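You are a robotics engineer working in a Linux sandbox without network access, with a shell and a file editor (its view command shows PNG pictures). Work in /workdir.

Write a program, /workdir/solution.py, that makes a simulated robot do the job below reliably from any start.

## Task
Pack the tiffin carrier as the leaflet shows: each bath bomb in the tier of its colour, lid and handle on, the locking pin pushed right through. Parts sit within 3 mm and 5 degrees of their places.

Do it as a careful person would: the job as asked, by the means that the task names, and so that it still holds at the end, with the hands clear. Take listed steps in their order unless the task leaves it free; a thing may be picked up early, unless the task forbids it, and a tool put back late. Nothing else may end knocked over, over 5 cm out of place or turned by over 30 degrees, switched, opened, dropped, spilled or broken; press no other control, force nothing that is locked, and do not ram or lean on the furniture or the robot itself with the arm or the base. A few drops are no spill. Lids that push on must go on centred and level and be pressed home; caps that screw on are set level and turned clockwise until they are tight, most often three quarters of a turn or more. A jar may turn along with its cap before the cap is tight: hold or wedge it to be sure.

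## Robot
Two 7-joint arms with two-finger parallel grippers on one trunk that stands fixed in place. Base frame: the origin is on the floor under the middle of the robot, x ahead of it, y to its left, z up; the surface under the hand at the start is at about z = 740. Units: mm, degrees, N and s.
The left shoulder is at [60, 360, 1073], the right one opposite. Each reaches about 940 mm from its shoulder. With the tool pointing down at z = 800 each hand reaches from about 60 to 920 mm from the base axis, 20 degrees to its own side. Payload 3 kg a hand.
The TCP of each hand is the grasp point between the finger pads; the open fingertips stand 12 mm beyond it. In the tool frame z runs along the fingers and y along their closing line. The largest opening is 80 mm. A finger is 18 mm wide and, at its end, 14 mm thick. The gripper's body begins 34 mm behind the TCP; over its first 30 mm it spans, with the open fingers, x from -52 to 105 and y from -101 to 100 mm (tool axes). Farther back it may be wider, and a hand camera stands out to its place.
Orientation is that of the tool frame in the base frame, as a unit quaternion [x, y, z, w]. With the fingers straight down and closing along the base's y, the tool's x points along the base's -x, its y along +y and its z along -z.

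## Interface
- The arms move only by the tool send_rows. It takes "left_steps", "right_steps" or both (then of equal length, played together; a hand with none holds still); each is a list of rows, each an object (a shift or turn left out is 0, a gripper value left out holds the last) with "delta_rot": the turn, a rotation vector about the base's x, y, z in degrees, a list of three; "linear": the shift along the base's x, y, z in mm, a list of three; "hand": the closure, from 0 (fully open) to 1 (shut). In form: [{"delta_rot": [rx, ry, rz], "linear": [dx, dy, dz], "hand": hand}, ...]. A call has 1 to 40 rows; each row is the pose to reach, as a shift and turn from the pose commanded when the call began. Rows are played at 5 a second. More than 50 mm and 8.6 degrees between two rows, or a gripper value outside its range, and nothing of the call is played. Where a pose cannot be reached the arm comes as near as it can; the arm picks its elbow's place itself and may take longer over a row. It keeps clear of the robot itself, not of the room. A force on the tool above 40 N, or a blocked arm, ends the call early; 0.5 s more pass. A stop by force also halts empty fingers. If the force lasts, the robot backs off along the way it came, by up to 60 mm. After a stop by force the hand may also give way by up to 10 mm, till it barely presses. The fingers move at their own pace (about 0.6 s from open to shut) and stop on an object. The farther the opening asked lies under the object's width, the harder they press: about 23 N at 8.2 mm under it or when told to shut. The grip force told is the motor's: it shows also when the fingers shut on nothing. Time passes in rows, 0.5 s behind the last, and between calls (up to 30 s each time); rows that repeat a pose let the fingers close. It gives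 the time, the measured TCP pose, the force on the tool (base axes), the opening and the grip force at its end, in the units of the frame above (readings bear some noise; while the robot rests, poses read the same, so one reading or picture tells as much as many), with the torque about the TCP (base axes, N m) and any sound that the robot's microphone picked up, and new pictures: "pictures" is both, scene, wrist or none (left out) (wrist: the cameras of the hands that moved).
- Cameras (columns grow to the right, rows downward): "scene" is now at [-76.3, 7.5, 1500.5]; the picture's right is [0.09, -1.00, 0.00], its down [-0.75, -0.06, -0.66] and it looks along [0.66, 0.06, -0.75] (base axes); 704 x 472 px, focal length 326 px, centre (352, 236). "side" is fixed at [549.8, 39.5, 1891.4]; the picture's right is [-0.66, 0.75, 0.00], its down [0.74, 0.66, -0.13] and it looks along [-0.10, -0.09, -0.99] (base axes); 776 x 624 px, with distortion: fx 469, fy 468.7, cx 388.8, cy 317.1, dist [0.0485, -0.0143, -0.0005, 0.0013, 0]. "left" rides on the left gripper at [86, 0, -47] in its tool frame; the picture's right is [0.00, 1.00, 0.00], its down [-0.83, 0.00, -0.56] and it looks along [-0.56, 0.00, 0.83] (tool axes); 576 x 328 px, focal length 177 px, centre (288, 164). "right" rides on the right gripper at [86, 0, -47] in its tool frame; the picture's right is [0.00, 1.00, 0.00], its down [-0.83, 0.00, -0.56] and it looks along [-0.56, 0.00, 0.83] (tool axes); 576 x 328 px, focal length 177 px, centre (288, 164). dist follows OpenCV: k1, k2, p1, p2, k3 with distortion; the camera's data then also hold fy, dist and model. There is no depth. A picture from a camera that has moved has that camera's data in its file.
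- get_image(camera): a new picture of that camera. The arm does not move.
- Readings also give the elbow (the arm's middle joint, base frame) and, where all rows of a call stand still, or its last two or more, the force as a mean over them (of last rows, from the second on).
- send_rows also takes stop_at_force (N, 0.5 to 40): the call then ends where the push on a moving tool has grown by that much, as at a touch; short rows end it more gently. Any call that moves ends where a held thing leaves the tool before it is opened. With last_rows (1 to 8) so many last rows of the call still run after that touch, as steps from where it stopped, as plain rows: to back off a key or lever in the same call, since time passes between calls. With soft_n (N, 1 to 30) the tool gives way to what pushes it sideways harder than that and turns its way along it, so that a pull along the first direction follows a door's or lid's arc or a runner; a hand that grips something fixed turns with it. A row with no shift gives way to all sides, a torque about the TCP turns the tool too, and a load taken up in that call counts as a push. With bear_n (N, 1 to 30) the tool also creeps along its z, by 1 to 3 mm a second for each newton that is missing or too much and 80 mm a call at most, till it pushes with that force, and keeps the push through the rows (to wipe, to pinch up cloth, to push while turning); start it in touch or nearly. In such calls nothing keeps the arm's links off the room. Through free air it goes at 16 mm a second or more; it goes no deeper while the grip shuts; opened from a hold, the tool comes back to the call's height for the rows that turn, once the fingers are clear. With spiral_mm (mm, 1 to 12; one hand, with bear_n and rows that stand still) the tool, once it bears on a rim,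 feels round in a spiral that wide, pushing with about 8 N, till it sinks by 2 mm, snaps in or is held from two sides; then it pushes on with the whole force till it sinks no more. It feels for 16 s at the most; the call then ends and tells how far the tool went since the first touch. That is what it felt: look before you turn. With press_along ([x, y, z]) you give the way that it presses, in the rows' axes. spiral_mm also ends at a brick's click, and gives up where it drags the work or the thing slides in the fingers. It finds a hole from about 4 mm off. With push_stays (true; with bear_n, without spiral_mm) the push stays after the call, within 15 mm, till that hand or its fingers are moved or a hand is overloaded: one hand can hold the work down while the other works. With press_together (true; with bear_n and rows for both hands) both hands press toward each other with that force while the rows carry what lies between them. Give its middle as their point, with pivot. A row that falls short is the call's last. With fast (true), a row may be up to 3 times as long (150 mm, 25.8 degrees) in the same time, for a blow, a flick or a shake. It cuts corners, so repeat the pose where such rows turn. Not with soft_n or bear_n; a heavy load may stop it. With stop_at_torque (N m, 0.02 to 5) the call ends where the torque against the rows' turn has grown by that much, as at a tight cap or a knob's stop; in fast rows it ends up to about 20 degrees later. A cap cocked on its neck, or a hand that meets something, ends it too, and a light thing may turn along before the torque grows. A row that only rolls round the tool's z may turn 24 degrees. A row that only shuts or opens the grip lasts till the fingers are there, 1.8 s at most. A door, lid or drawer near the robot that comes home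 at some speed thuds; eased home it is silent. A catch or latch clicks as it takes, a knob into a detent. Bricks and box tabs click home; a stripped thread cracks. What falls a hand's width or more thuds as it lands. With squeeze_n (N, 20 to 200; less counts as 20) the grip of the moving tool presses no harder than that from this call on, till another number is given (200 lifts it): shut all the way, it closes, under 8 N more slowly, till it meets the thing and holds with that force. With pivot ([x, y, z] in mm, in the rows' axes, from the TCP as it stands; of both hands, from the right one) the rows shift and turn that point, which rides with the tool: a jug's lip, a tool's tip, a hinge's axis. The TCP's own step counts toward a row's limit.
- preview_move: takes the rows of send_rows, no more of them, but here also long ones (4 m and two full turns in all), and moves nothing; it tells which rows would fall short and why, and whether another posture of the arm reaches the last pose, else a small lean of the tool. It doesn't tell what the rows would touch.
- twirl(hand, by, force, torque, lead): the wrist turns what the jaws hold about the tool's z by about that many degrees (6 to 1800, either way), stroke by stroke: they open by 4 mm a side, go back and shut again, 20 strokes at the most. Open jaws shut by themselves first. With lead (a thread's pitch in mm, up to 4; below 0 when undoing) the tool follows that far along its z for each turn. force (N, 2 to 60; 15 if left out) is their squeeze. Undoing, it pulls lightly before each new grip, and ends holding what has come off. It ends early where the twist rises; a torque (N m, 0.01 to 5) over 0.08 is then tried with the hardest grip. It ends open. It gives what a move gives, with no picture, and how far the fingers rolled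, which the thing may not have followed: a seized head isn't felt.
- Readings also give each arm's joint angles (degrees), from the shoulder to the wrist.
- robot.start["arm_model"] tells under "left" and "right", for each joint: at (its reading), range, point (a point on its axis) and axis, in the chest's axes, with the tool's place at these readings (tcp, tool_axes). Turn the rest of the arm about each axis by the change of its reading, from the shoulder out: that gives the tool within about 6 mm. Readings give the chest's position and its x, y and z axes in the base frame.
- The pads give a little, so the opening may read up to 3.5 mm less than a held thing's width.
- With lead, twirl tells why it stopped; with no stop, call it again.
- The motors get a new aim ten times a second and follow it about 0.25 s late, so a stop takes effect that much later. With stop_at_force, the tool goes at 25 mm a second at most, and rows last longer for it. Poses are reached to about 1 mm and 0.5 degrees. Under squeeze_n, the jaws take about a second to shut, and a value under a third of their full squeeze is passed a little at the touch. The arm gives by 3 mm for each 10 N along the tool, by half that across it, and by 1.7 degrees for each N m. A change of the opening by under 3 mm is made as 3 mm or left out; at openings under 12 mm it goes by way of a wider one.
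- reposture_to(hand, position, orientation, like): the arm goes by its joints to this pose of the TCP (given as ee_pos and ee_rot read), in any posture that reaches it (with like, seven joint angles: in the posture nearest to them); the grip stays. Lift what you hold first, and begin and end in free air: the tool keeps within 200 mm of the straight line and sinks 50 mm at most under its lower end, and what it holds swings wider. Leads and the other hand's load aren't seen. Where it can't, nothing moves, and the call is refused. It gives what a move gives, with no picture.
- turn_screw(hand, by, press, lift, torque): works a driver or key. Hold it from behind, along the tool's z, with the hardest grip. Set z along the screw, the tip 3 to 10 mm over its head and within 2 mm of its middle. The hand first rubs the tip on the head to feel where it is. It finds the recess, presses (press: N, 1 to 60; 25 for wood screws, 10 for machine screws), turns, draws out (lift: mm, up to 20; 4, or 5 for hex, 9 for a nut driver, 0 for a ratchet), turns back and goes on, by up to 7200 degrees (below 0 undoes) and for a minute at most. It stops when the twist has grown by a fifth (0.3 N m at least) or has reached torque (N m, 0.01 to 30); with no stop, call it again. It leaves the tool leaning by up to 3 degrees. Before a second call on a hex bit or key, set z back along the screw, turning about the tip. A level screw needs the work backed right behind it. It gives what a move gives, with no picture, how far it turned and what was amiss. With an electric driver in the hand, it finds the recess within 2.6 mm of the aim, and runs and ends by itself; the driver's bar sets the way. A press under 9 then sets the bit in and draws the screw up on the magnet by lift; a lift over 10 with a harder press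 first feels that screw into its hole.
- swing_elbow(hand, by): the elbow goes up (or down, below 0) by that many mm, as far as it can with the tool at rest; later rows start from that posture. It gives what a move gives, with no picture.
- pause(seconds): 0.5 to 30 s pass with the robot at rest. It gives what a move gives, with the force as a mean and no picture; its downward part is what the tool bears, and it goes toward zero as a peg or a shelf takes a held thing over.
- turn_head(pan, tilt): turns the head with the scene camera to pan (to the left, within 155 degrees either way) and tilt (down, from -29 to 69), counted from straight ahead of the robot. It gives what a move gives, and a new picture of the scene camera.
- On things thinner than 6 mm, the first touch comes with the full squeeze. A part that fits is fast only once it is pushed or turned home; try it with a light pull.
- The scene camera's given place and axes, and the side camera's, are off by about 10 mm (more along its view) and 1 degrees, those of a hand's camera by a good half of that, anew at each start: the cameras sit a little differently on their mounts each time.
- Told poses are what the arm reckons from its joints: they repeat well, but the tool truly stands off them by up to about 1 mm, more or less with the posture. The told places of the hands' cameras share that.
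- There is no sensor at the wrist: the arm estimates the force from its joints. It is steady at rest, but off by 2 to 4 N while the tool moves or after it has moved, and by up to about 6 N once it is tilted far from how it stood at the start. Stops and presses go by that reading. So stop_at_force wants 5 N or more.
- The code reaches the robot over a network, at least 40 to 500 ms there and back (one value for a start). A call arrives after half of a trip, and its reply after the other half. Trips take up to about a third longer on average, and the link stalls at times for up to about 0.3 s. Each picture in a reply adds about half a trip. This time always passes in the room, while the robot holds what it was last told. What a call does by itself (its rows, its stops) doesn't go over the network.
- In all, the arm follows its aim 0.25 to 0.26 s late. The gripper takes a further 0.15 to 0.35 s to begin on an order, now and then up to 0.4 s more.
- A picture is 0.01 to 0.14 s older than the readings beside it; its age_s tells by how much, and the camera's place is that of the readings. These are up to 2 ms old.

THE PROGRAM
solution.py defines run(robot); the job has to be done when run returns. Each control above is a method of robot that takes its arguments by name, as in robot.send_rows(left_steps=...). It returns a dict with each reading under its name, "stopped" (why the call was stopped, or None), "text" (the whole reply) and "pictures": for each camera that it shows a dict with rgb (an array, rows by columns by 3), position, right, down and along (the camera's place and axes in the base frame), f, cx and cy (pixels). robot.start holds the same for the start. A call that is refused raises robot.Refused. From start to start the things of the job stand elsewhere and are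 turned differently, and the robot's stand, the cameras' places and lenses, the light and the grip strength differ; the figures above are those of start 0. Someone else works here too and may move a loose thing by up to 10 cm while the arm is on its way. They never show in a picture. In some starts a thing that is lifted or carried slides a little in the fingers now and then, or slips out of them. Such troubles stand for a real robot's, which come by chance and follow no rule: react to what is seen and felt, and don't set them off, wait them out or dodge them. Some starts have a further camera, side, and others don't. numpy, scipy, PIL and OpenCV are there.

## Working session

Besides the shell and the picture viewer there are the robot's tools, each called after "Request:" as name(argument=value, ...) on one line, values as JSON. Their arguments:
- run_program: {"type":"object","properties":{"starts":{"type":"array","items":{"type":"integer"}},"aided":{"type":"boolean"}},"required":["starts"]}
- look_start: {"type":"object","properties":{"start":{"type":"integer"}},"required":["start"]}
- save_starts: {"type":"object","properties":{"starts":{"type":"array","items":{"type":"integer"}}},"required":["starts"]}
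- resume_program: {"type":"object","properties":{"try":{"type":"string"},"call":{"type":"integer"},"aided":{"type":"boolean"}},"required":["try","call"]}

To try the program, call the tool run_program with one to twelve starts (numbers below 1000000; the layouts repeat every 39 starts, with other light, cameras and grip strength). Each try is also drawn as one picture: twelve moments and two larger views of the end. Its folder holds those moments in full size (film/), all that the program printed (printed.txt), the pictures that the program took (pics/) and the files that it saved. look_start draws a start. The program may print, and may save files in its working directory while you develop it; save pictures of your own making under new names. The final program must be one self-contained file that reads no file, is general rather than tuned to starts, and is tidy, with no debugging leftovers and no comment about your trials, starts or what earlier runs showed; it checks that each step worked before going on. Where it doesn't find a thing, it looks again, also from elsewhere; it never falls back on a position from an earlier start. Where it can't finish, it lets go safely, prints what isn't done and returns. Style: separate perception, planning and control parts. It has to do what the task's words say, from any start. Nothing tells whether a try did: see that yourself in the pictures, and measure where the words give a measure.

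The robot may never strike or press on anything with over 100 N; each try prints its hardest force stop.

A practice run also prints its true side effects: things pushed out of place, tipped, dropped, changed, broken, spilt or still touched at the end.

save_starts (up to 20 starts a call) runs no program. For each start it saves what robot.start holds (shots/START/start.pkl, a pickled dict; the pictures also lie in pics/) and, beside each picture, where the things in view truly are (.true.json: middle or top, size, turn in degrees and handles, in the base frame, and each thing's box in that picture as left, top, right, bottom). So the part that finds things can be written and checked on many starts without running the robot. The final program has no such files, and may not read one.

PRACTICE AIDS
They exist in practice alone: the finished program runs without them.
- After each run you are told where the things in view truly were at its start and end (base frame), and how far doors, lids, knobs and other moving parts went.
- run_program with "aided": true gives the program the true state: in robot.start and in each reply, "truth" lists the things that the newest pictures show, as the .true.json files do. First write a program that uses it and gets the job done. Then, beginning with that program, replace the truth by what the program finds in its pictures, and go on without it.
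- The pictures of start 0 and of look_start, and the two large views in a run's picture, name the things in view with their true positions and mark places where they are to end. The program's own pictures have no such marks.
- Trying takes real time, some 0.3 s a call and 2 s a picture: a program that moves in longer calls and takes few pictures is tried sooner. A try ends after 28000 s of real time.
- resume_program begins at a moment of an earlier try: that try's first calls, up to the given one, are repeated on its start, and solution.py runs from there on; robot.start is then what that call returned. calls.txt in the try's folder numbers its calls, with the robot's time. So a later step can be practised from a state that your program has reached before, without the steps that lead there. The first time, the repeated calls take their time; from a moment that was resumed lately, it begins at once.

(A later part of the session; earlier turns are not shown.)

```bash
cd /workdir; mkdir -p dev; cat > dev/list.py <<'E'
import json,pickle,glob,numpy as np
for s in range(39):
    T={}
    for f in glob.glob(f'shots/{s}/pics/*.true.json'):
        for t in json.load(open(f))['things']: T[t['name']]=t
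    st=pickle.load(open(f'shots/{s}/start.pkl','rb'))
    print('==',s,len(T),list(st['pictures']),st['left_ee_pos'],st['right_ee_pos'],st['head pan, tilt'],st['chest position'],st['pictures']['scene']['position'],st['pictures']['scene']['f'],st['pictures']['left']['f'])
    print('   ',' | '.join(f"{n.replace('tiffin ','').replace('bath ','')} {t['centre'][0]:.0f},{t['centre'][1]:.0f} y{t['yaw']:.0f}" for n,t in T.items()))
    print('   ',{n.split()[-1]:(t['size'],t['foot_top_z']) for n,t in T.items()} if s<4 else (T['tiffin frame']['size'],T['tiffin frame']['foot_top_z']))
E
python3 dev/list.py
```

```text
== 0 14 ['scene', 'right', 'left', 'side'] [625.5, 291.6, 1041.7] [487.8, -255.2, 1079.5] [4.9, 48.8] [0.0, 0.0, 1073.0] [ -76.3    7.5 1500.5] 326.2 176.7
    frame 644,48 y86 | green tier 724,439 y-61 | green bomb 449,-9 y-10 | yellow tier 525,249 y-100 | yellow bomb 452,-192 y158 | pink tier 652,247 y175 | pink bomb 386,-90 y-137 | blue tier 539,418 y-142 | blue bomb 531,-39 y-112 | lid 536,-355 y97 | handle 593,-155 y-79 | locking pin 552,-167 y-79 | handle rest 574,-159 y-79 | leaflet 869,126 y-97
    {'frame': ([99.0, 88.0, 188.0], [740.0, 928.0]), 'tier': ([108.0, 88.0, 38.0], [740.0, 778.0]), 'bomb': ([49.0, 49.0, 22.0], [740.0, 762.0]), 'lid': ([88.0, 88.0, 30.0], [740.0, 770.0]), 'handle': ([106.0, 21.0, 76.0], [748.0, 824.0]), 'pin': ([139.0, 14.0, 14.0], [755.0, 770.0]), 'rest': ([130.0, 75.0, 24.0], [740.0, 764.0]), 'leaflet': ([420.0, 193.0, 265.0], [740.0, 1005.0])}
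== 1 14 ['scene', 'right', 'left', 'side'] [570.0, 259.8, 1097.2] [556.4, -215.6, 1094.4] [8.6, 53.1] [0.2, -0.0, 1073.1] [ -81.8   12.4 1494. ] 366.1 176.7
    frame 582,65 y84 | green tier 562,415 y-95 | green bomb 287,2 y94 | yellow tier 367,98 y90 | yellow bomb 288,-210 y171 | pink tier 569,221 y-89 | pink bomb 363,-44 y-21 | blue tier 333,251 y177 | blue bomb 480,39 y-179 | lid 426,-218 y-108 | handle 599,-177 y-112 | locking pin 536,-154 y-79 | handle rest 558,-146 y-79 | leaflet 789,44 y-92
    {'frame': ([99.0, 88.0, 188.0], [740.0, 928.0]), 'tier': ([108.0, 88.0, 38.0], [740.0, 778.0]), 'bomb': ([49.0, 49.0, 22.0], [740.0, 762.0]), 'lid': ([88.0, 88.0, 30.0], [740.0, 770.0]), 'handle': ([106.0, 21.0, 76.0], [740.0, 816.0]), 'pin': ([139.0, 14.0, 14.0], [755.0, 770.0]), 'rest': ([130.0, 75.0, 24.0], [740.0, 764.0]), 'leaflet': ([420.0, 193.0, 265.0], [740.0, 1005.0])}
== 2 14 ['scene', 'right', 'left', 'side'] [629.5, 245.1, 1059.3] [473.7, -249.2, 1021.4] [8.0, 53.9] [-0.2, 0.1, 1073.1] [ -82.6   11.4 1492.8] 274.1 176.7
    frame 460,54 y81 | green tier 586,360 y-88 | green bomb 322,-22 y-16 | yellow tier 355,231 y78 | yellow bomb 383,-223 y-73 | pink tier 589,163 y178 | pink bomb 310,-99 y105 | blue tier 357,370 y-80 | blue bomb 454,-58 y7 | lid 592,-257 y-109 | handle 605,-64 y139 | locking pin 521,-110 y-80 | leaflet 795,93 y-91 | handle rest 566,-92 y-76
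    {'frame': ([99.0, 88.0, 188.0], [740.0, 928.0]), 'tier': ([108.0, 88.0, 38.0], [740.0, 778.0]), 'bomb': ([49.0, 49.0, 22.0], [740.0, 762.0]), 'lid': ([88.0, 88.0, 30.0], [740.0, 770.0]), 'handle': ([106.0, 21.0, 76.0], [740.0, 825.0]), 'pin': ([139.0, 14.0, 14.0], [735.0, 755.0]), 'leaflet': ([420.0, 193.0, 265.0], [740.0, 1005.0]), 'rest': ([130.0, 75.0, 24.0], [740.0, 764.0])}
== 3 13 ['scene', 'right', 'left', 'side'] [519.0, 267.6, 1082.1] [507.5, -154.4, 1085.9] [6.2, 46.0] [0.1, 0.1, 1072.9] [ -73.6    9.9 1504.7] 285.1 176.7
    frame 597,156 y-102 | green tier 761,459 y-23 | green bomb 493,47 y-82 | yellow tier 544,318 y-7 | yellow bomb 527,-151 y117 | pink tier 762,197 y149 | pink bomb 639,-82 y-65 | blue tier 578,467 y-62 | blue bomb 600,15 y96 | lid 725,-215 y-138 | handle 862,-119 y72 | locking pin 741,-66 y-96 | handle rest 736,-28 y-96
    {'frame': ([99.0, 88.0, 188.0], [740.0, 928.0]), 'tier': ([108.0, 88.0, 38.0], [740.0, 778.0]), 'bomb': ([49.0, 49.0, 22.0], [740.0, 762.0]), 'lid': ([88.0, 88.0, 30.0], [740.0, 770.0]), 'handle': ([106.0, 21.0, 76.0], [740.0, 816.0]), 'pin': ([139.0, 14.0, 14.0], [740.0, 766.0]), 'rest': ([130.0, 75.0, 24.0], [740.0, 764.0])}
== 4 14 ['scene', 'right', 'left', 'side'] [631.8, 232.8, 1033.6] [631.7, -217.1, 1093.4] [4.6, 54.2] [-0.0, -0.0, 1073.0] [ -82.5    6.5 1492.3] 324.4 176.7
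    frame 404,64 y-83 | green tier 652,400 y122 | green bomb 299,49 y-141 | yellow tier 353,204 y-76 | yellow bomb 290,-161 y80 | pink tier 497,266 y146 | pink bomb 297,-46 y-2 | blue tier 314,400 y79 | blue bomb 464,-97 y20 | lid 579,-262 y-100 | handle 596,-146 y52 | locking pin 577,-40 y-81 | leaflet 803,2 y-94 | handle rest 599,-33 y-81
    ([99.0, 88.0, 188.0], [740.0, 928.0])
== 5 14 ['scene', 'right', 'left', 'side'] [636.5, 157.4, 1031.0] [514.1, -387.9, 1040.5] [4.4, 52.5] [-0.0, 0.0, 1073.0] [ -80.5    6.4 1494.8] 279.0 176.7
    frame 480,19 y-3 | green tier 596,369 y84 | green bomb 330,28 y-179 | yellow tier 419,144 y-98 | yellow bomb 360,-296 y-70 | pink tier 592,155 y-162 | pink bomb 446,-210 y153 | blue tier 420,287 y-114 | blue bomb 518,-97 y-48 | lid 496,-331 y176 | handle 548,-221 y0 | locking pin 614,-140 y-62 | leaflet 852,2 y-93 | handle rest 633,-126 y-62
    ([99.0, 88.0, 188.0], [740.0, 928.0])
== 6 13 ['scene', 'right', 'left', 'side'] [424.6, 291.1, 1096.6] [501.1, -133.1, 1080.0] [8.1, 35.7] [0.0, -0.3, 1072.9] [ -65.1   14.  1522. ] 283.5 176.7
    frame 741,162 y-124 | green tier 817,505 y84 | green bomb 564,101 y-142 | yellow tier 562,288 y-121 | yellow bomb 478,-113 y-87 | pink tier 723,354 y-62 | pink bomb 487,13 y123 | blue tier 641,536 y-106 | blue bomb 601,7 y53 | lid 663,-259 y-166 | handle 788,-79 y-62 | locking pin 686,-91 y-86 | handle rest 709,-86 y-86
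    ([99.0, 88.0, 188.0], [740.0, 928.0])
== 7 14 ['scene', 'right', 'left', 'side'] [569.9, 129.9, 1104.9] [605.4, -285.2, 1110.0] [6.4, 53.4] [-0.1, 0.1, 1073.2] [ -81.8    9.3 1493.5] 277.7 176.7
    frame 497,24 y4 | green tier 628,379 y-160 | green bomb 390,-16 y-22 | yellow tier 316,167 y58 | yellow bomb 437,-210 y-149 | pink tier 533,177 y104 | pink bomb 356,-105 y137 | blue tier 321,357 y60 | blue bomb 436,-115 y-9 | lid 589,-346 y45 | handle 618,-134 y-103 | locking pin 517,-148 y-89 | leaflet 780,-59 y-86 | handle rest 540,-144 y-89
    ([99.0, 88.0, 188.0], [740.0, 928.0])
== 8 14 ['scene', 'right', 'left', 'side'] [596.6, 187.8, 1026.8] [548.1, -292.7, 1102.4] [1.8, 47.9] [-0.1, 0.1, 1072.9] [ -75.     2.8 1501.8] 335.4 176.7
    frame 685,-29 y164 | green tier 714,370 y-34 | green bomb 519,-54 y-41 | yellow tier 445,90 y-69 | yellow bomb 382,-166 y-44 | pink tier 683,144 y-178 | pink bomb 390,-35 y137 | blue tier 504,282 y-89 | blue bomb 487,-172 y156 | lid 503,-328 y172 | handle 722,-224 y-140 | locking pin 625,-194 y-82 | handle rest 648,-187 y-82 | leaflet 905,-49 y-90
    ([99.0, 88.0, 188.0], [740.0, 928.0])
== 9 14 ['scene', 'right', 'left', 'side'] [553.6, 254.2, 1039.1] [603.3, -183.0, 1113.5] [19.0, 51.6] [0.1, -0.0, 1073.1] [ -83.8   27.6 1496.1] 315.3 176.7
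    frame 573,100 y-110 | green tier 604,484 y145 | green bomb 405,141 y-173 | yellow tier 468,261 y-15 | yellow bomb 514,-115 y107 | pink tier 621,330 y-108 | pink bomb 416,-102 y-1 | blue tier 389,542 y130 | blue bomb 396,69 y-4 | lid 650,-216 y-95 | handle 634,-84 y-101 | locking pin 586,-73 y-87 | handle rest 608,-68 y-87 | leaflet 830,62 y-91
    ([99.0, 88.0, 188.0], [740.0, 928.0])
== 10 14 ['scene', 'right', 'left', 'side'] [590.8, 151.3, 1112.7] [478.6, -240.6, 1093.0] [3.0, 54.2] [-0.0, 0.0, 1073.0] [ -82.3    4.2 1492.4] 283.3 176.7
    frame 498,38 y-169 | green tier 565,339 y91 | green bomb 376,-61 y81 | yellow tier 349,80 y-8 | yellow bomb 374,-214 y42 | pink tier 499,176 y-117 | pink bomb 286,-103 y-154 | blue tier 422,345 y118 | blue bomb 457,-108 y-173 | lid 521,-330 y-64 | handle 613,-152 y-105 | locking pin 571,-144 y-105 | leaflet 800,72 y-92 | handle rest 594,-146 y-105
    ([99.0, 88.0, 188.0], [740.0, 928.0])
== 11 14 ['scene', 'right', 'left', 'side'] [499.8, 284.8, 1094.7] [633.3, -208.3, 1066.3] [13.5, 54.5] [0.2, 0.1, 1073.2] [ -84.8   18.9 1492. ] 324.1 176.7
    frame 354,79 y15 | green tier 621,341 y86 | green bomb 378,-27 y-36 | yellow tier 361,238 y-26 | yellow bomb 300,-219 y-148 | pink tier 564,96 y-59 | pink bomb 291,-105 y136 | blue tier 394,387 y-72 | blue bomb 468,-43 y13 | lid 412,-187 y-109 | handle 604,-81 y-115 | locking pin 533,-102 y-87 | handle rest 556,-97 y-87 | leaflet 754,23 y-89
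    ([99.0, 88.0, 188.0], [740.0, 928.0])
== 12 14 ['scene', 'right', 'left', 'side'] [482.8, 46.5, 1033.4] [538.2, -439.2, 1074.0] [1.6, 53.3] [-0.0, -0.1, 1073.1] [ -81.2    2.3 1493.7] 277.1 176.7
    frame 550,-10 y7 | green tier 614,318 y-98 | green bomb 295,-160 y30 | yellow tier 344,55 y-46 | yellow bomb 383,-244 y-101 | pink tier 526,160 y-78 | pink bomb 304,-306 y68 | blue tier 426,309 y126 | blue bomb 408,-110 y52 | lid 528,-385 y-81 | handle 605,-256 y63 | locking pin 537,-189 y-77 | handle rest 559,-180 y-77 | leaflet 812,-13 y-92
    ([99.0, 88.0, 188.0], [740.0, 928.0])
== 13 14 ['scene', 'right', 'left', 'side'] [639.7, 159.3, 1044.4] [479.9, -231.7, 1027.8] [5.2, 53.0] [0.1, 0.0, 1073.1] [ -81.1    7.5 1494.1] 353.2 176.7
    frame 489,119 y-85 | green tier 545,372 y145 | green bomb 401,-34 y168 | yellow tier 357,86 y105 | yellow bomb 333,-112 y-86 | pink tier 616,88 y93 | pink bomb 431,-165 y-135 | blue tier 383,272 y101 | blue bomb 492,1 y87 | lid 504,-312 y-94 | handle 635,-169 y81 | locking pin 525,-163 y-103 | handle rest 548,-165 y-103 | leaflet 870,25 y-89
    ([99.0, 88.0, 188.0], [740.0, 928.0])
== 14 14 ['scene', 'right', 'left', 'side'] [478.8, 78.2, 1046.7] [436.8, -330.9, 1070.0] [-4.2, 52.5] [0.1, 0.1, 1073.0] [ -80.3   -6.1 1494.9] 352.3 176.7
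    frame 470,-24 y-67 | green tier 631,287 y-88 | green bomb 350,-167 y-74 | yellow tier 453,131 y-80 | yellow bomb 431,-367 y-136 | pink tier 651,-7 y6 | pink bomb 447,-253 y-21 | blue tier 370,275 y-22 | blue bomb 501,-134 y-86 | lid 584,-370 y-115 | handle 687,-126 y-89 | locking pin 559,-214 y-88 | handle rest 582,-210 y-88 | leaflet 863,70 y-94
    ([99.0, 88.0, 188.0], [740.0, 928.0])
== 15 14 ['scene', 'right', 'left', 'side'] [600.8, 139.5, 1017.3] [457.8, -373.4, 1096.7] [0.4, 55.4] [-0.0, 0.0, 1072.9] [-8.3700e+01  5.0000e-01  1.4907e+03] 286.1 176.7
    frame 402,-51 y-87 | green tier 541,265 y122 | green bomb 287,-116 y41 | yellow tier 334,82 y-105 | yellow bomb 270,-202 y9 | pink tier 611,68 y81 | pink bomb 382,-165 y-148 | blue tier 351,277 y-92 | blue bomb 507,-43 y-4 | lid 519,-361 y128 | handle 621,-210 y-134 | locking pin 585,-90 y-95 | leaflet 827,11 y-90 | handle rest 608,-88 y-95
    ([99.0, 88.0, 188.0], [740.0, 928.0])
== 16 14 ['scene', 'right', 'left', 'side'] [569.8, 110.7, 1097.5] [538.5, -320.9, 1071.8] [4.5, 51.4] [0.2, 0.2, 1073.0] [ -79.2    6.7 1496.5] 336.1 176.7
    frame 548,11 y-170 | green tier 570,367 y-103 | green bomb 357,-76 y-111 | yellow tier 400,112 y-121 | yellow bomb 462,-256 y-55 | pink tier 583,146 y-118 | pink bomb 335,-195 y-95 | blue tier 411,277 y-162 | blue bomb 456,-103 y-63 | lid 621,-323 y-4 | handle 651,-112 y-80 | locking pin 563,-145 y-97 | leaflet 788,104 y-90 | handle rest 586,-144 y-97
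    ([99.0, 88.0, 188.0], [740.0, 928.0])
== 17 14 ['scene', 'right', 'left', 'side'] [502.7, 209.0, 1060.1] [573.2, -164.8, 1116.5] [11.3, 51.3] [0.0, 0.1, 1073.2] [ -80.5   16.7 1496.6] 366.0 176.7
    frame 490,141 y-1 | green tier 614,412 y136 | green bomb 366,-14 y-70 | yellow tier 370,284 y-47 | yellow bomb 457,-226 y158 | pink tier 636,110 y39 | pink bomb 393,-129 y-84 | blue tier 383,423 y-8 | blue bomb 485,-1 y-15 | lid 606,-227 y72 | handle 639,-53 y-87 | locking pin 597,-59 y-87 | handle rest 619,-55 y-87 | leaflet 848,86 y-84
    ([99.0, 88.0, 188.0], [740.0, 928.0])
== 18 13 ['scene', 'right', 'left', 'side'] [529.2, 437.3, 1079.7] [647.9, -154.5, 1072.7] [10.4, 53.7] [0.1, 0.0, 1073.0] [ -83.    14.8 1493.1] 356.7 176.7
    frame 297,216 y-84 | green tier 649,487 y-67 | green bomb 305,40 y115 | yellow tier 436,283 y143 | yellow bomb 295,-107 y72 | pink tier 592,201 y-148 | pink bomb 401,-47 y69 | blue tier 499,447 y171 | blue bomb 428,134 y-139 | lid 449,-199 y-105 | handle 584,0 y-128 | locking pin 547,23 y-128 | handle rest 568,12 y-128
    ([99.0, 88.0, 188.0], [740.0, 928.0])
== 19 14 ['scene', 'right', 'left', 'side'] [488.6, 184.2, 1083.9] [586.6, -324.1, 1017.8] [12.1, 54.4] [0.1, 0.2, 1073.1] [ -84.3   17.  1492. ] 331.9 176.7
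    frame 429,-6 y67 | green tier 487,366 y-175 | green bomb 310,-12 y34 | yellow tier 354,222 y-57 | yellow bomb 478,-180 y20 | pink tier 506,160 y165 | pink bomb 337,-196 y-36 | blue tier 339,450 y116 | blue bomb 389,-115 y-166 | lid 592,-221 y-106 | handle 614,-74 y-98 | locking pin 571,-72 y-98 | handle rest 594,-71 y-98 | leaflet 762,158 y-93
    ([99.0, 88.0, 188.0], [740.0, 928.0])
== 20 14 ['scene', 'right', 'left', 'side'] [501.1, 113.0, 1114.0] [550.5, -259.3, 1055.9] [10.4, 51.5] [-0.1, 0.1, 1073.1] [ -80.4   15.4 1496.3] 303.7 176.7
    frame 496,18 y-89 | green tier 656,362 y26 | green bomb 385,27 y122 | yellow tier 379,197 y31 | yellow bomb 431,-295 y119 | pink tier 582,175 y-40 | pink bomb 368,-105 y-28 | blue tier 398,426 y122 | blue bomb 499,-123 y-169 | lid 577,-340 y-74 | handle 639,-133 y-88 | locking pin 596,-138 y-88 | handle rest 619,-133 y-88 | leaflet 828,22 y-83
    ([99.0, 88.0, 188.0], [740.0, 928.0])
== 21 14 ['scene', 'right', 'left', 'side'] [553.9, 147.6, 1031.2] [570.8, -221.2, 1064.5] [3.1, 51.0] [0.0, -0.1, 1073.1] [ -78.5    4.6 1497.1] 304.3 176.7
    frame 513,99 y-96 | green tier 675,286 y101 | green bomb 447,-29 y-145 | yellow tier 393,170 y-90 | yellow bomb 470,-194 y-80 | pink tier 655,97 y-163 | pink bomb 392,-136 y132 | blue tier 523,316 y-47 | blue bomb 552,-78 y164 | lid 554,-336 y-10 | handle 668,-219 y-73 | locking pin 644,-124 y-120 | handle rest 666,-132 y-119 | leaflet 883,138 y-101
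    ([99.0, 88.0, 188.0], [740.0, 928.0])
== 22 14 ['scene', 'right', 'left', 'side'] [473.0, 287.7, 1055.6] [551.0, -127.4, 1007.7] [14.2, 55.4] [0.0, 0.0, 1072.9] [ -86.1   19.7 1490.7] 360.8 176.7
    frame 419,106 y6 | green tier 564,398 y-3 | green bomb 294,108 y-9 | yellow tier 318,270 y-83 | yellow bomb 412,-110 y-92 | pink tier 600,223 y-160 | pink bomb 275,-105 y131 | blue tier 391,417 y74 | blue bomb 365,2 y-136 | lid 550,-189 y-72 | handle 577,37 y-53 | locking pin 545,8 y-53 | handle rest 561,25 y-53 | leaflet 788,118 y-90
    ([99.0, 88.0, 188.0], [740.0, 928.0])
== 23 14 ['scene', 'right', 'left', 'side'] [482.5, 52.8, 1008.4] [463.2, -393.2, 1114.6] [-3.5, 53.7] [-0.1, -0.1, 1072.9] [ -81.8   -5.  1493.1] 345.8 176.7
    frame 405,-39 y83 | green tier 609,294 y-70 | green bomb 302,-121 y-170 | yellow tier 444,105 y84 | yellow bomb 301,-340 y144 | pink tier 582,38 y124 | pink bomb 290,-257 y-97 | blue tier 461,276 y173 | blue bomb 457,-221 y-42 | lid 487,-454 y-54 | handle 639,-148 y-57 | locking pin 605,-174 y-57 | handle rest 622,-159 y-57 | leaflet 805,-96 y-90
    ([99.0, 88.0, 188.0], [740.0, 928.0])
== 24 14 ['scene', 'right', 'left', 'side'] [627.6, 238.9, 1039.5] [582.1, -332.4, 1116.5] [-1.2, 62.0] [-0.0, -0.0, 1072.9] [ -92.6   -1.5 1481.9] 332.2 176.7
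    frame 365,9 y123 | green tier 604,394 y99 | green bomb 388,-102 y-91 | yellow tier 373,180 y175 | yellow bomb 328,-253 y155 | pink tier 570,112 y157 | pink bomb 273,-101 y-175 | blue tier 379,361 y-38 | blue bomb 575,-50 y77 | lid 463,-261 y-169 | handle 644,-260 y-78 | locking pin 555,-171 y-101 | leaflet 806,76 y-93 | handle rest 579,-172 y-101
    ([99.0, 88.0, 188.0], [740.0, 928.0])
== 25 14 ['scene', 'right', 'left', 'side'] [450.2, 290.8, 1068.4] [592.8, -127.9, 1008.9] [19.3, 52.1] [0.0, 0.1, 1072.9] [ -84.5   27.8 1495.4] 364.6 176.7
    frame 437,168 y0 | green tier 610,526 y173 | green bomb 327,151 y15 | yellow tier 424,314 y-64 | yellow bomb 400,-131 y-36 | pink tier 621,217 y134 | pink bomb 348,2 y-30 | blue tier 409,502 y119 | blue bomb 459,52 y107 | lid 551,-142 y-104 | handle 615,26 y-104 | locking pin 573,33 y-104 | handle rest 596,31 y-104 | leaflet 813,253 y-87
    ([99.0, 88.0, 188.0], [740.0, 928.0])
== 26 13 ['scene', 'right', 'left', 'side'] [584.6, 372.1, 1113.1] [479.5, -74.0, 1019.6] [9.2, 49.3] [0.0, -0.1, 1073.1] [ -77.7   14.  1499.6] 363.3 176.7
    frame 530,200 y168 | green tier 652,448 y-43 | green bomb 456,90 y-144 | yellow tier 500,327 y-7 | yellow bomb 562,-33 y48 | pink tier 708,296 y-32 | pink bomb 421,-97 y-31 | blue tier 458,487 y-83 | blue bomb 575,76 y113 | lid 557,-237 y-64 | handle 699,112 y-111 | locking pin 658,124 y-111 | handle rest 681,119 y-111
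    ([99.0, 88.0, 188.0], [740.0, 928.0])
== 27 14 ['scene', 'right', 'left', 'side'] [537.8, 264.3, 1108.2] [590.7, -186.4, 1115.7] [6.7, 54.9] [0.1, -0.1, 1072.9] [ -83.6    9.5 1491.4] 333.2 176.7
    frame 457,74 y-8 | green tier 589,430 y123 | green bomb 289,108 y-124 | yellow tier 354,249 y-61 | yellow bomb 298,-200 y132 | pink tier 533,246 y-64 | pink bomb 270,-56 y163 | blue tier 350,400 y24 | blue bomb 451,-64 y-77 | lid 496,-244 y-94 | handle 584,-77 y95 | locking pin 549,-48 y-93 | leaflet 767,5 y-82 | handle rest 572,-45 y-93
    ([99.0, 88.0, 188.0], [740.0, 928.0])
== 28 14 ['scene', 'right', 'left', 'side'] [558.9, 277.6, 1116.4] [649.9, -149.4, 1009.1] [3.5, 54.8] [0.1, 0.0, 1072.9] [ -83.2    5.  1491.5] 357.0 176.7
    frame 307,119 y-34 | green tier 738,415 y17 | green bomb 351,6 y-94 | yellow tier 362,265 y-101 | yellow bomb 385,-186 y-44 | pink tier 523,182 y71 | pink bomb 312,-82 y-145 | blue tier 511,355 y-54 | blue bomb 420,126 y-81 | lid 506,-222 y-67 | handle 592,-61 y-37 | locking pin 542,23 y-112 | handle rest 564,17 y-112 | leaflet 795,87 y-96
    ([99.0, 88.0, 188.0], [740.0, 928.0])
== 29 14 ['scene', 'right', 'left', 'side'] [487.3, 271.4, 1082.2] [638.9, -186.0, 1111.8] [10.3, 50.8] [0.0, 0.1, 1073.0] [ -79.7   15.3 1497.3] 353.7 176.7
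    frame 497,125 y-102 | green tier 624,465 y-53 | green bomb 376,88 y78 | yellow tier 419,340 y55 | yellow bomb 451,-199 y9 | pink tier 649,285 y49 | pink bomb 464,-112 y-141 | blue tier 419,504 y41 | blue bomb 414,-11 y148 | lid 586,-210 y-118 | handle 631,121 y147 | locking pin 633,-62 y-92 | handle rest 656,-59 y-92 | leaflet 858,35 y-87
    ([99.0, 88.0, 188.0], [740.0, 928.0])
== 30 13 ['scene', 'right', 'left', 'side'] [600.1, 201.0, 1077.8] [593.4, -247.2, 1102.6] [4.3, 46.2] [-0.1, 0.1, 1072.9] [ -73.5    6.8 1504.4] 305.0 176.7
    frame 643,31 y-85 | green tier 745,474 y113 | green bomb 525,115 y83 | yellow tier 527,252 y-91 | yellow bomb 465,-143 y-88 | pink tier 778,236 y-77 | pink bomb 624,-145 y-12 | blue tier 596,418 y134 | blue bomb 521,-36 y1 | lid 637,-264 y-67 | handle 834,61 y-35 | locking pin 751,-74 y-100 | handle rest 775,-74 y-100
    ([99.0, 88.0, 188.0], [740.0, 928.0])
== 31 14 ['scene', 'right', 'left', 'side'] [560.0, 229.1, 1095.3] [567.8, -146.9, 1095.3] [11.9, 51.6] [-0.2, -0.1, 1073.1] [ -80.9   17.5 1496.2] 345.3 176.7
    frame 530,120 y-90 | green tier 679,394 y-134 | green bomb 391,27 y40 | yellow tier 518,258 y-63 | yellow bomb 375,-159 y-39 | pink tier 702,192 y40 | pink bomb 550,-98 y-12 | blue tier 434,479 y81 | blue bomb 497,4 y-113 | lid 524,-209 y-157 | handle 748,-125 y-172 | locking pin 643,-5 y-99 | handle rest 666,-5 y-99 | leaflet 902,130 y-94
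    ([99.0, 88.0, 188.0], [740.0, 928.0])
== 32 14 ['scene', 'right', 'left', 'side'] [658.5, 221.6, 1027.5] [590.6, -319.6, 1012.8] [9.0, 53.5] [0.1, -0.1, 1073.2] [ -82.4   12.9 1493.4] 292.4 176.7
    frame 312,84 y51 | green tier 649,393 y-104 | green bomb 341,-41 y-122 | yellow tier 353,276 y-150 | yellow bomb 339,-234 y-6 | pink tier 541,154 y-43 | pink bomb 444,-158 y-20 | blue tier 508,466 y-57 | blue bomb 434,4 y-24 | lid 438,-298 y-108 | handle 585,-46 y-73 | locking pin 545,-63 y-73 | leaflet 759,39 y-96 | handle rest 566,-52 y-73
    ([99.0, 88.0, 188.0], [740.0, 928.0])
== 33 14 ['scene', 'right', 'left', 'side'] [635.8, 167.9, 1039.1] [601.1, -301.2, 1101.3] [15.3, 52.4] [0.0, 0.1, 1073.0] [ -83.    22.1 1495. ] 296.9 176.7
    frame 572,-19 y-9 | green tier 558,322 y-10 | green bomb 421,-89 y-45 | yellow tier 334,114 y158 | yellow bomb 285,-302 y-25 | pink tier 618,124 y178 | pink bomb 308,-97 y-90 | blue tier 378,311 y-57 | blue bomb 416,-187 y-28 | lid 425,-308 y99 | handle 577,-223 y-91 | locking pin 533,-226 y-91 | leaflet 804,-10 y-90 | handle rest 557,-223 y-91
    ([99.0, 88.0, 188.0], [740.0, 928.0])
== 34 14 ['scene', 'right', 'left', 'side'] [605.7, 147.7, 1011.6] [454.6, -285.0, 1031.6] [-0.2, 53.9] [0.1, 0.2, 1072.9] [-8.1900e+01 -4.0000e-01  1.4928e+03] 270.2 176.7
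    frame 321,12 y66 | green tier 700,250 y-9 | green bomb 360,-134 y-78 | yellow tier 417,182 y-102 | yellow bomb 274,-341 y-86 | pink tier 625,122 y-82 | pink bomb 268,-123 y-174 | blue tier 408,340 y166 | blue bomb 563,-23 y-150 | lid 413,-403 y18 | handle 483,-220 y-82 | locking pin 438,-210 y-85 | handle rest 460,-205 y-85 | leaflet 809,-65 y-93
    ([99.0, 88.0, 188.0], [740.0, 928.0])
== 35 14 ['scene', 'right', 'left', 'side'] [611.6, 128.8, 1042.6] [506.6, -251.8, 1042.1] [-0.1, 48.1] [-0.1, -0.1, 1073.1] [-7.5200e+01 -2.0000e-01  1.5015e+03] 280.3 176.7
    frame 667,30 y176 | green tier 683,311 y110 | green bomb 443,-6 y177 | yellow tier 523,112 y-154 | yellow bomb 590,-182 y-82 | pink tier 679,174 y-171 | pink bomb 400,-147 y106 | blue tier 434,249 y-89 | blue bomb 543,-53 y105 | lid 525,-367 y102 | handle 732,-246 y167 | locking pin 654,-182 y-86 | handle rest 677,-177 y-86 | leaflet 897,58 y-84
    ([99.0, 88.0, 188.0], [740.0, 928.0])
== 36 14 ['scene', 'right', 'left', 'side'] [484.8, 12.0, 1037.7] [390.0, -364.7, 1016.9] [-3.2, 52.8] [0.1, 0.0, 1073.1] [ -80.7   -4.6 1494.4] 274.3 176.7
    frame 353,-31 y33 | green tier 607,300 y-124 | green bomb 471,-34 y153 | yellow tier 383,133 y24 | yellow bomb 511,-262 y-127 | pink tier 601,104 y-146 | pink bomb 362,-204 y-30 | blue tier 385,307 y69 | blue bomb 512,-134 y11 | lid 437,-436 y131 | handle 617,-285 y44 | locking pin 595,-86 y-76 | handle rest 616,-77 y-76 | leaflet 816,22 y-90
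    ([99.0, 88.0, 188.0], [740.0, 928.0])
== 37 14 ['scene', 'right', 'left', 'side'] [605.8, 303.2, 1052.3] [483.0, -175.2, 1029.9] [6.3, 49.5] [0.0, -0.0, 1072.9] [ -77.2    9.5 1499.3] 330.0 176.7
    frame 592,128 y-58 | green tier 616,463 y54 | green bomb 353,110 y-178 | yellow tier 438,257 y117 | yellow bomb 402,-275 y177 | pink tier 630,296 y-85 | pink bomb 394,26 y-16 | blue tier 456,473 y-110 | blue bomb 392,-53 y105 | lid 526,-244 y-89 | handle 690,-48 y170 | locking pin 657,-144 y80 | handle rest 621,-60 y-98 | leaflet 863,138 y-88
    ([99.0, 88.0, 188.0], [740.0, 928.0])
== 38 14 ['scene', 'right', 'left', 'side'] [544.5, 183.9, 1048.3] [552.2, -287.3, 1024.4] [2.9, 50.6] [-0.1, 0.0, 1073.1] [ -78.1    4.4 1497.7] 285.0 176.7
    frame 491,86 y-174 | green tier 666,404 y-22 | green bomb 462,-66 y16 | yellow tier 525,231 y-86 | yellow bomb 419,-166 y144 | pink tier 645,205 y78 | pink bomb 580,-210 y-78 | blue tier 499,394 y84 | blue bomb 595,32 y28 | lid 596,-325 y-135 | handle 699,-203 y-90 | locking pin 677,-17 y-87 | handle rest 700,-12 y-87 | leaflet 919,69 y-89
    ([99.0, 88.0, 188.0], [740.0, 928.0])
```

```bash
cd /workdir; python3 -c "
from PIL import Image
for k in range(2):
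    W=Image.new('RGB',(704*3,472*2))
    for i in range(6):
        W.paste(Image.open(f'shots/{k*6+i}/pics/000_scene.png'),(704*(i%3),472*(i//3)))
    W.save(f'dev/m{k}.png')
im=Image.open('shots/0/pics/000_scene.png').crop((200,80,520,320)).resize((1600,1200),Image.BICUBIC); im.save('dev/a.png')
"
```

```text
(no output)
```

View /workdir/dev/m0.png

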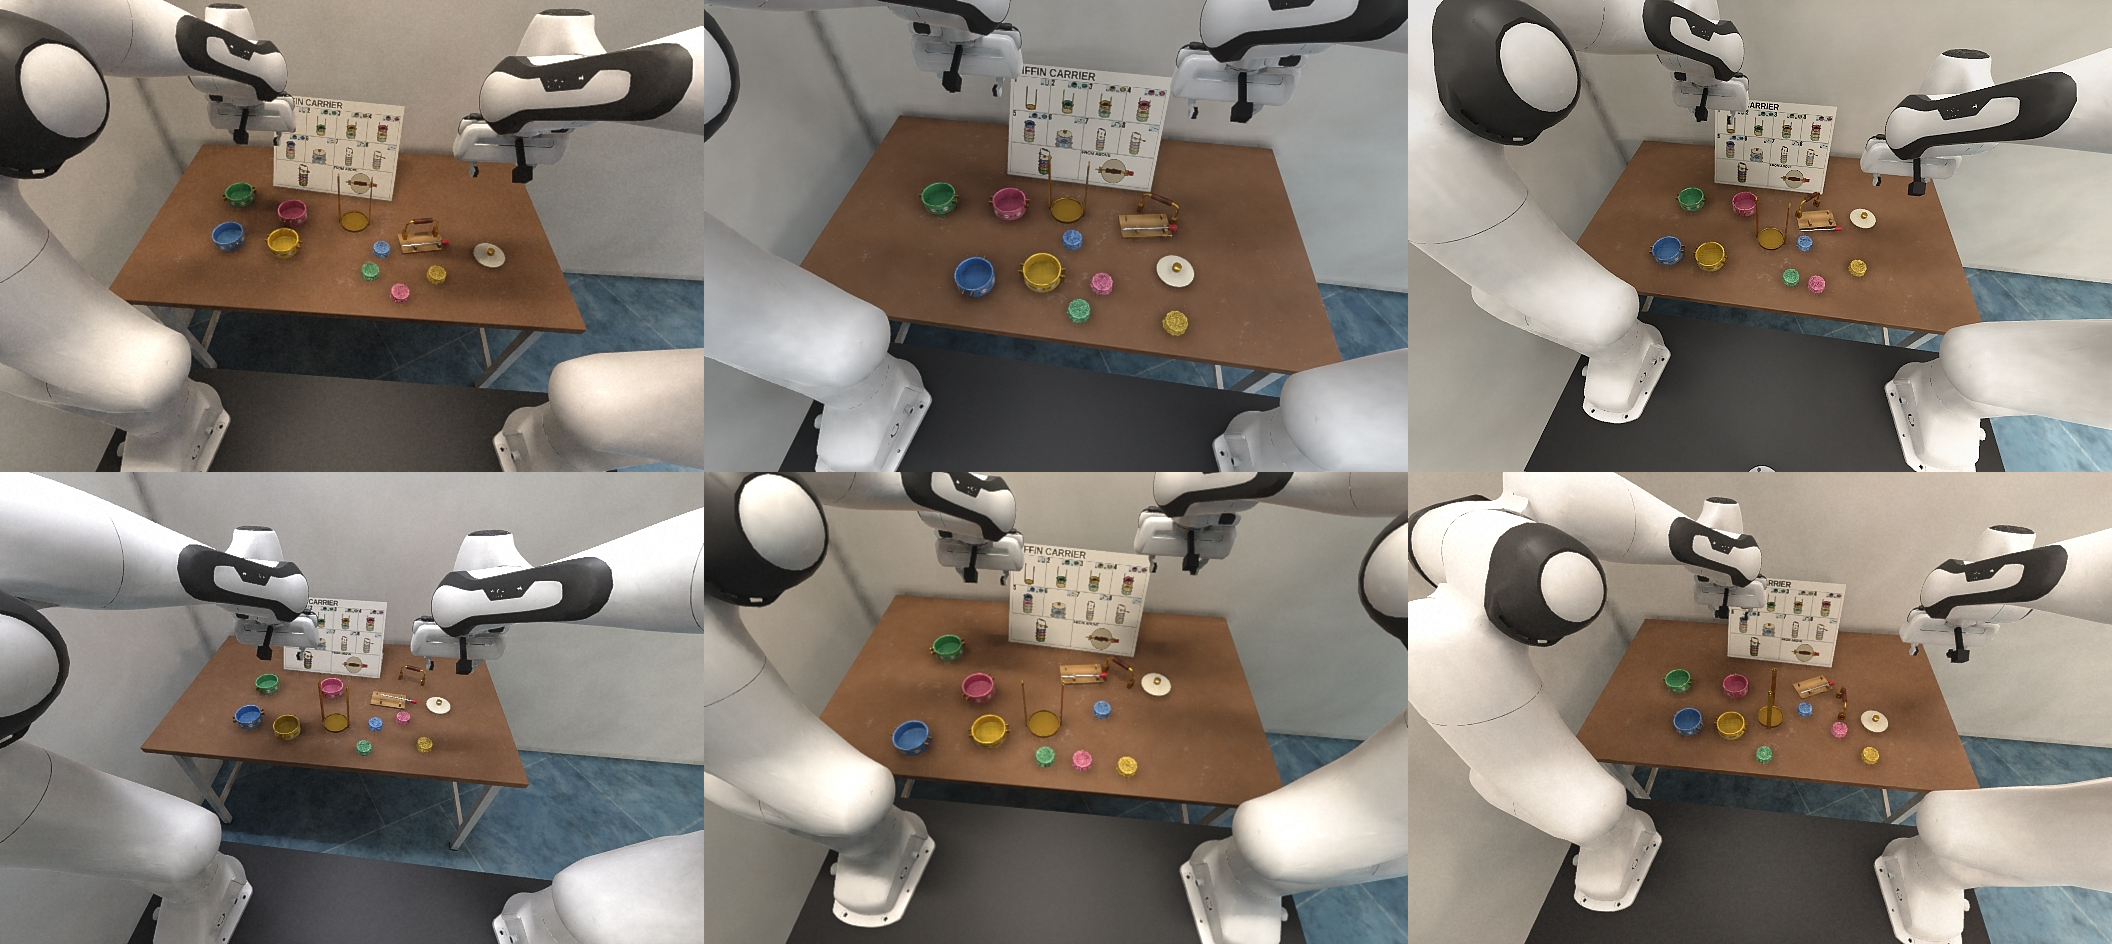

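View /workdir/dev/a.png

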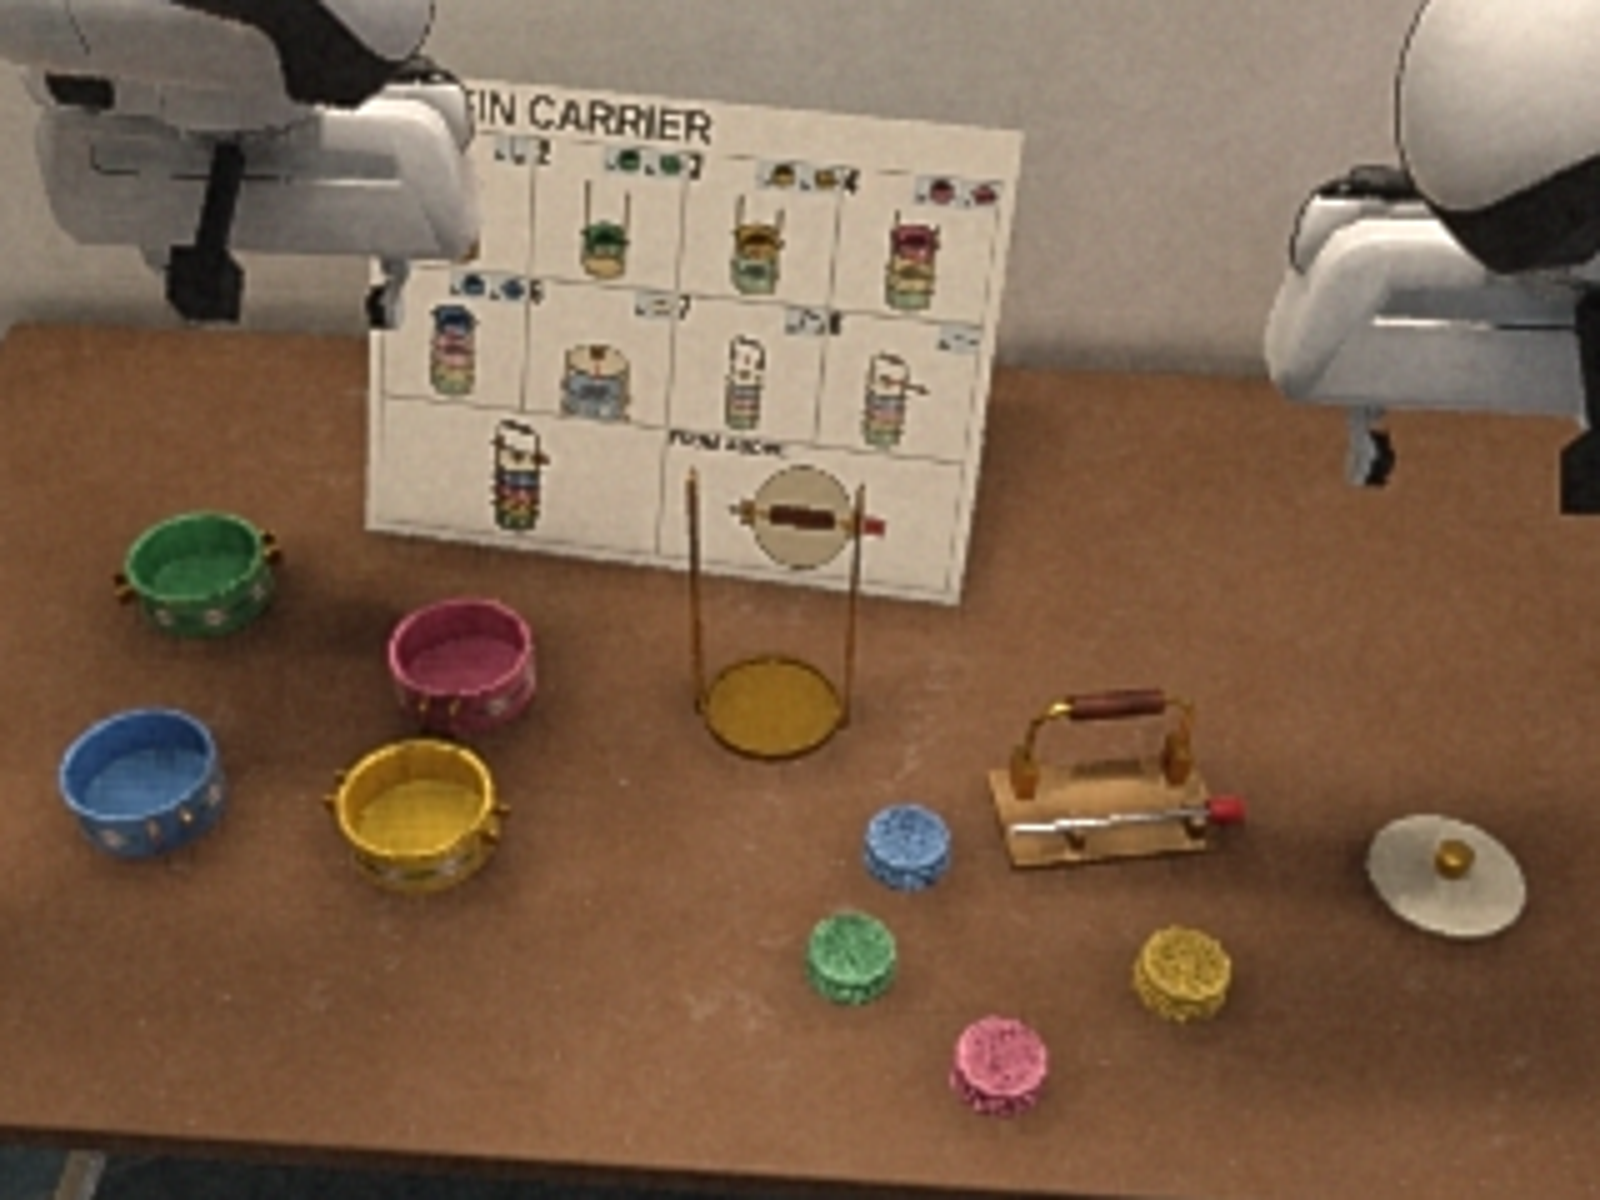

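```bash
cd /workdir; python3 - <<'E'
import json,glob
for s in range(39):
    T={}
    for f in glob.glob(f'shots/{s}/pics/*.true.json'):
        for t in json.load(open(f))['things']: T[t['name']]=t
    odd=[(n,t['tilt'],t['foot_top_z']) for n,t in T.items() if t['tilt']!=0 or (n in('locking pin',) and t['foot_top_z']!=[755,770]) or (n=='tiffin handle' and t['foot_top_z'] not in ([748,824],[740,816])) or (n not in ('locking pin','tiffin handle') and t['foot_top_z'][0]!=740)]
    ex={k for t in T.values() for k in t}-{'name','centre','size','yaw','tilt','foot_top_z','box'}
    print(s,T['tiffin handle']['foot_top_z'][0],odd,ex or '')
E
cat > dev/lib0.py <<'E'
import numpy as np, math, pickle, time
from scipy.spatial.transform import Rotation as Rot, Slerp
def down(yaw=0.0):
    return Rot.from_euler('z',yaw,degrees=True)*Rot.from_quat([0,1,0,0])
CAM_P=np.array([86,0,-47.]); CAM_R=np.array([[0,1,0],[-0.8263,0,-0.5632],[-0.5632,0,0.8263]]).T
def cam_pose(eye,target,downhint):
    eye=np.array(eye,float); a=np.array(target,float)-eye; a/=np.linalg.norm(a)
    d=np.array(downhint,float); d-=a*(d@a); d/=np.linalg.norm(d); r=np.cross(d,a)
    R=np.array([r,d,a]).T@CAM_R.T
    return eye-R@CAM_P, Rot.from_matrix(R)
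class Bot:
    def __init__(s,robot):
        s.r=robot; s.last=robot.start
        s.cmd={h:(np.array(s.last[h+'_ee_pos']),Rot.from_quat(s.last[h+'_ee_rot'])) for h in('left','right')}
    def pos(s,h): return np.array(s.last[h+'_ee_pos'])
    def rot(s,h): return Rot.from_quat(s.last[h+'_ee_rot'])
    def rows(s,h,p,R,step=40,rstep=8,hold=0):
        p0,R0=s.pos(h),s.rot(h); p=np.array(p,float)
        R=R0 if R is None else R
        rv=(R*R0.inv()).as_rotvec(degrees=True); d=p-p0
        n=max(1,int(math.ceil(max(np.linalg.norm(d)/step,np.linalg.norm(rv)/rstep))))
        out=[{'linear':(d*k/n).tolist(),'delta_rot':(rv*k/n).tolist()} for k in range(1,n+1)]
        return out+[dict(out[-1]) for _ in range(hold)]
    def go(s,h,p,R=None,step=40,rstep=8,hold=1,**kw):
        rows=s.rows(h,p,R,step,rstep,hold)
        while len(rows)>40:
            s.last=s.r.send_rows(**{h+'_steps':rows[:36]},**{k:v for k,v in kw.items() if k!='pictures'})
            if s.last['stopped']: print('STOP',s.last['stopped']); return s.last
            rows=s.rows(h,p,R,step,rstep,hold)
        s.last=s.r.send_rows(**{h+'_steps':rows},**kw)
        e=np.linalg.norm(s.pos(h)-p)
        if s.last['stopped'] or e>2: print('go',h,np.round(p,1),'->',s.pos(h),s.last['stopped'])
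        return s.last
    def grip(s,h,w,n=3,**kw):
        s.last=s.r.send_rows(**{h+'_steps':[{'hand':float(np.clip(1-w/80,0,1))}]*n},**kw)
        print('grip',h,w,s.last[h+'_grip_width'],s.last[h+'_grasp_force'],s.last[h+'_contact_force'])
        return s.last
    def pic(s,h):
        s.last2=s.r.get_image(camera=h); return s.last2
E
cat > dev/e1.py <<'E'
def run(robot):
    b=Bot(robot)
    T={t['name']:t for t in robot.start['truth']} if isinstance(robot.start['truth'],list) else robot.start['truth']
    print(T)
    def look(h,eye,tg,dn):
        p,R=cam_pose(eye,tg,dn); r=b.go(h,p,R,pictures='wrist'); print(np.round(p),r[h+'_joint angles'])
    b.go('right',[400,-350,1080],down())
    look('left',[640,150,1060],[869,126,873],[1,0,1])
    print(b.last['text'])
    look('left',[700,230,1030],[869,215,900],[1,0,1])
    look('left',[690,60,1030],[869,35,900],[1,0,1])
    b.go('left',[500,250,1050],down())
    b.go('left',[525,249,830],down(),pictures='wrist')
    b.go('left',[600,249,810],down(),pictures='wrist')
    b.go('left',[600,249,1000],down())
    b.go('left',[644,48,970],down(),pictures='wrist')
    b.go('left',[700,48,950],down(),pictures='wrist')
    b.go('left',[644,48,970],down(-90),pictures='wrist')
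    b.go('left',[500,350,1050],down(0))
    b.go('right',[593,-155,860],down(10),pictures='wrist')
    b.go('right',[552,-167,810],down(10),pictures='wrist')
    b.go('right',[552,-167,900],down(10))
    b.go('right',[593,-200,860],down(100),pictures='wrist')
    b.go('right',[536,-355,860],down(0))
    b.go('right',[536,-355,790],down(0),pictures='wrist')
    b.go('right',[452,-192,800],down(0),pictures='wrist')
E
cat dev/lib0.py dev/e1.py > solution.py
```

```text
0 748.0 [] 
1 740.0 [] 
2 740.0 [('tiffin handle', 5, [740.0, 825.0]), ('locking pin', 2, [735.0, 755.0])] 
3 740.0 [('locking pin', 5, [740.0, 766.0])] 
4 740.0 [] 
5 740.0 [] 
6 735.0 [('tiffin handle', 97, [735.0, 771.0])] 
7 740.0 [] 
8 740.0 [('tiffin handle', 5, [740.0, 825.0])] 
9 748.0 [] 
10 748.0 [] 
11 740.0 [('tiffin handle', 5, [740.0, 825.0])] 
12 740.0 [] 
13 740.0 [] 
14 740.0 [] 
15 740.0 [] 
16 736.0 [('tiffin handle', 99, [736.0, 769.0])] 
17 748.0 [] 
18 748.0 [] 
19 748.0 [] 
20 748.0 [] 
21 740.0 [('tiffin handle', 5, [740.0, 825.0])] 
22 748.0 [] 
23 748.0 [] 
24 735.0 [('tiffin handle', 97, [735.0, 771.0])] 
25 748.0 [] 
26 748.0 [] 
27 740.0 [('tiffin handle', 5, [740.0, 825.0])] 
28 740.0 [('tiffin handle', 5, [740.0, 825.0])] 
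29 740.0 [] 
30 740.0 [] 
31 740.0 [] 
32 748.0 [] 
33 748.0 [] 
34 748.0 [] 
35 740.0 [('tiffin handle', 5, [740.0, 825.0])] 
36 740.0 [] 
37 740.0 [('tiffin handle', 5, [740.0, 825.0]), ('locking pin', 2, [735.0, 755.0])] 
38 740.0 [] 
```

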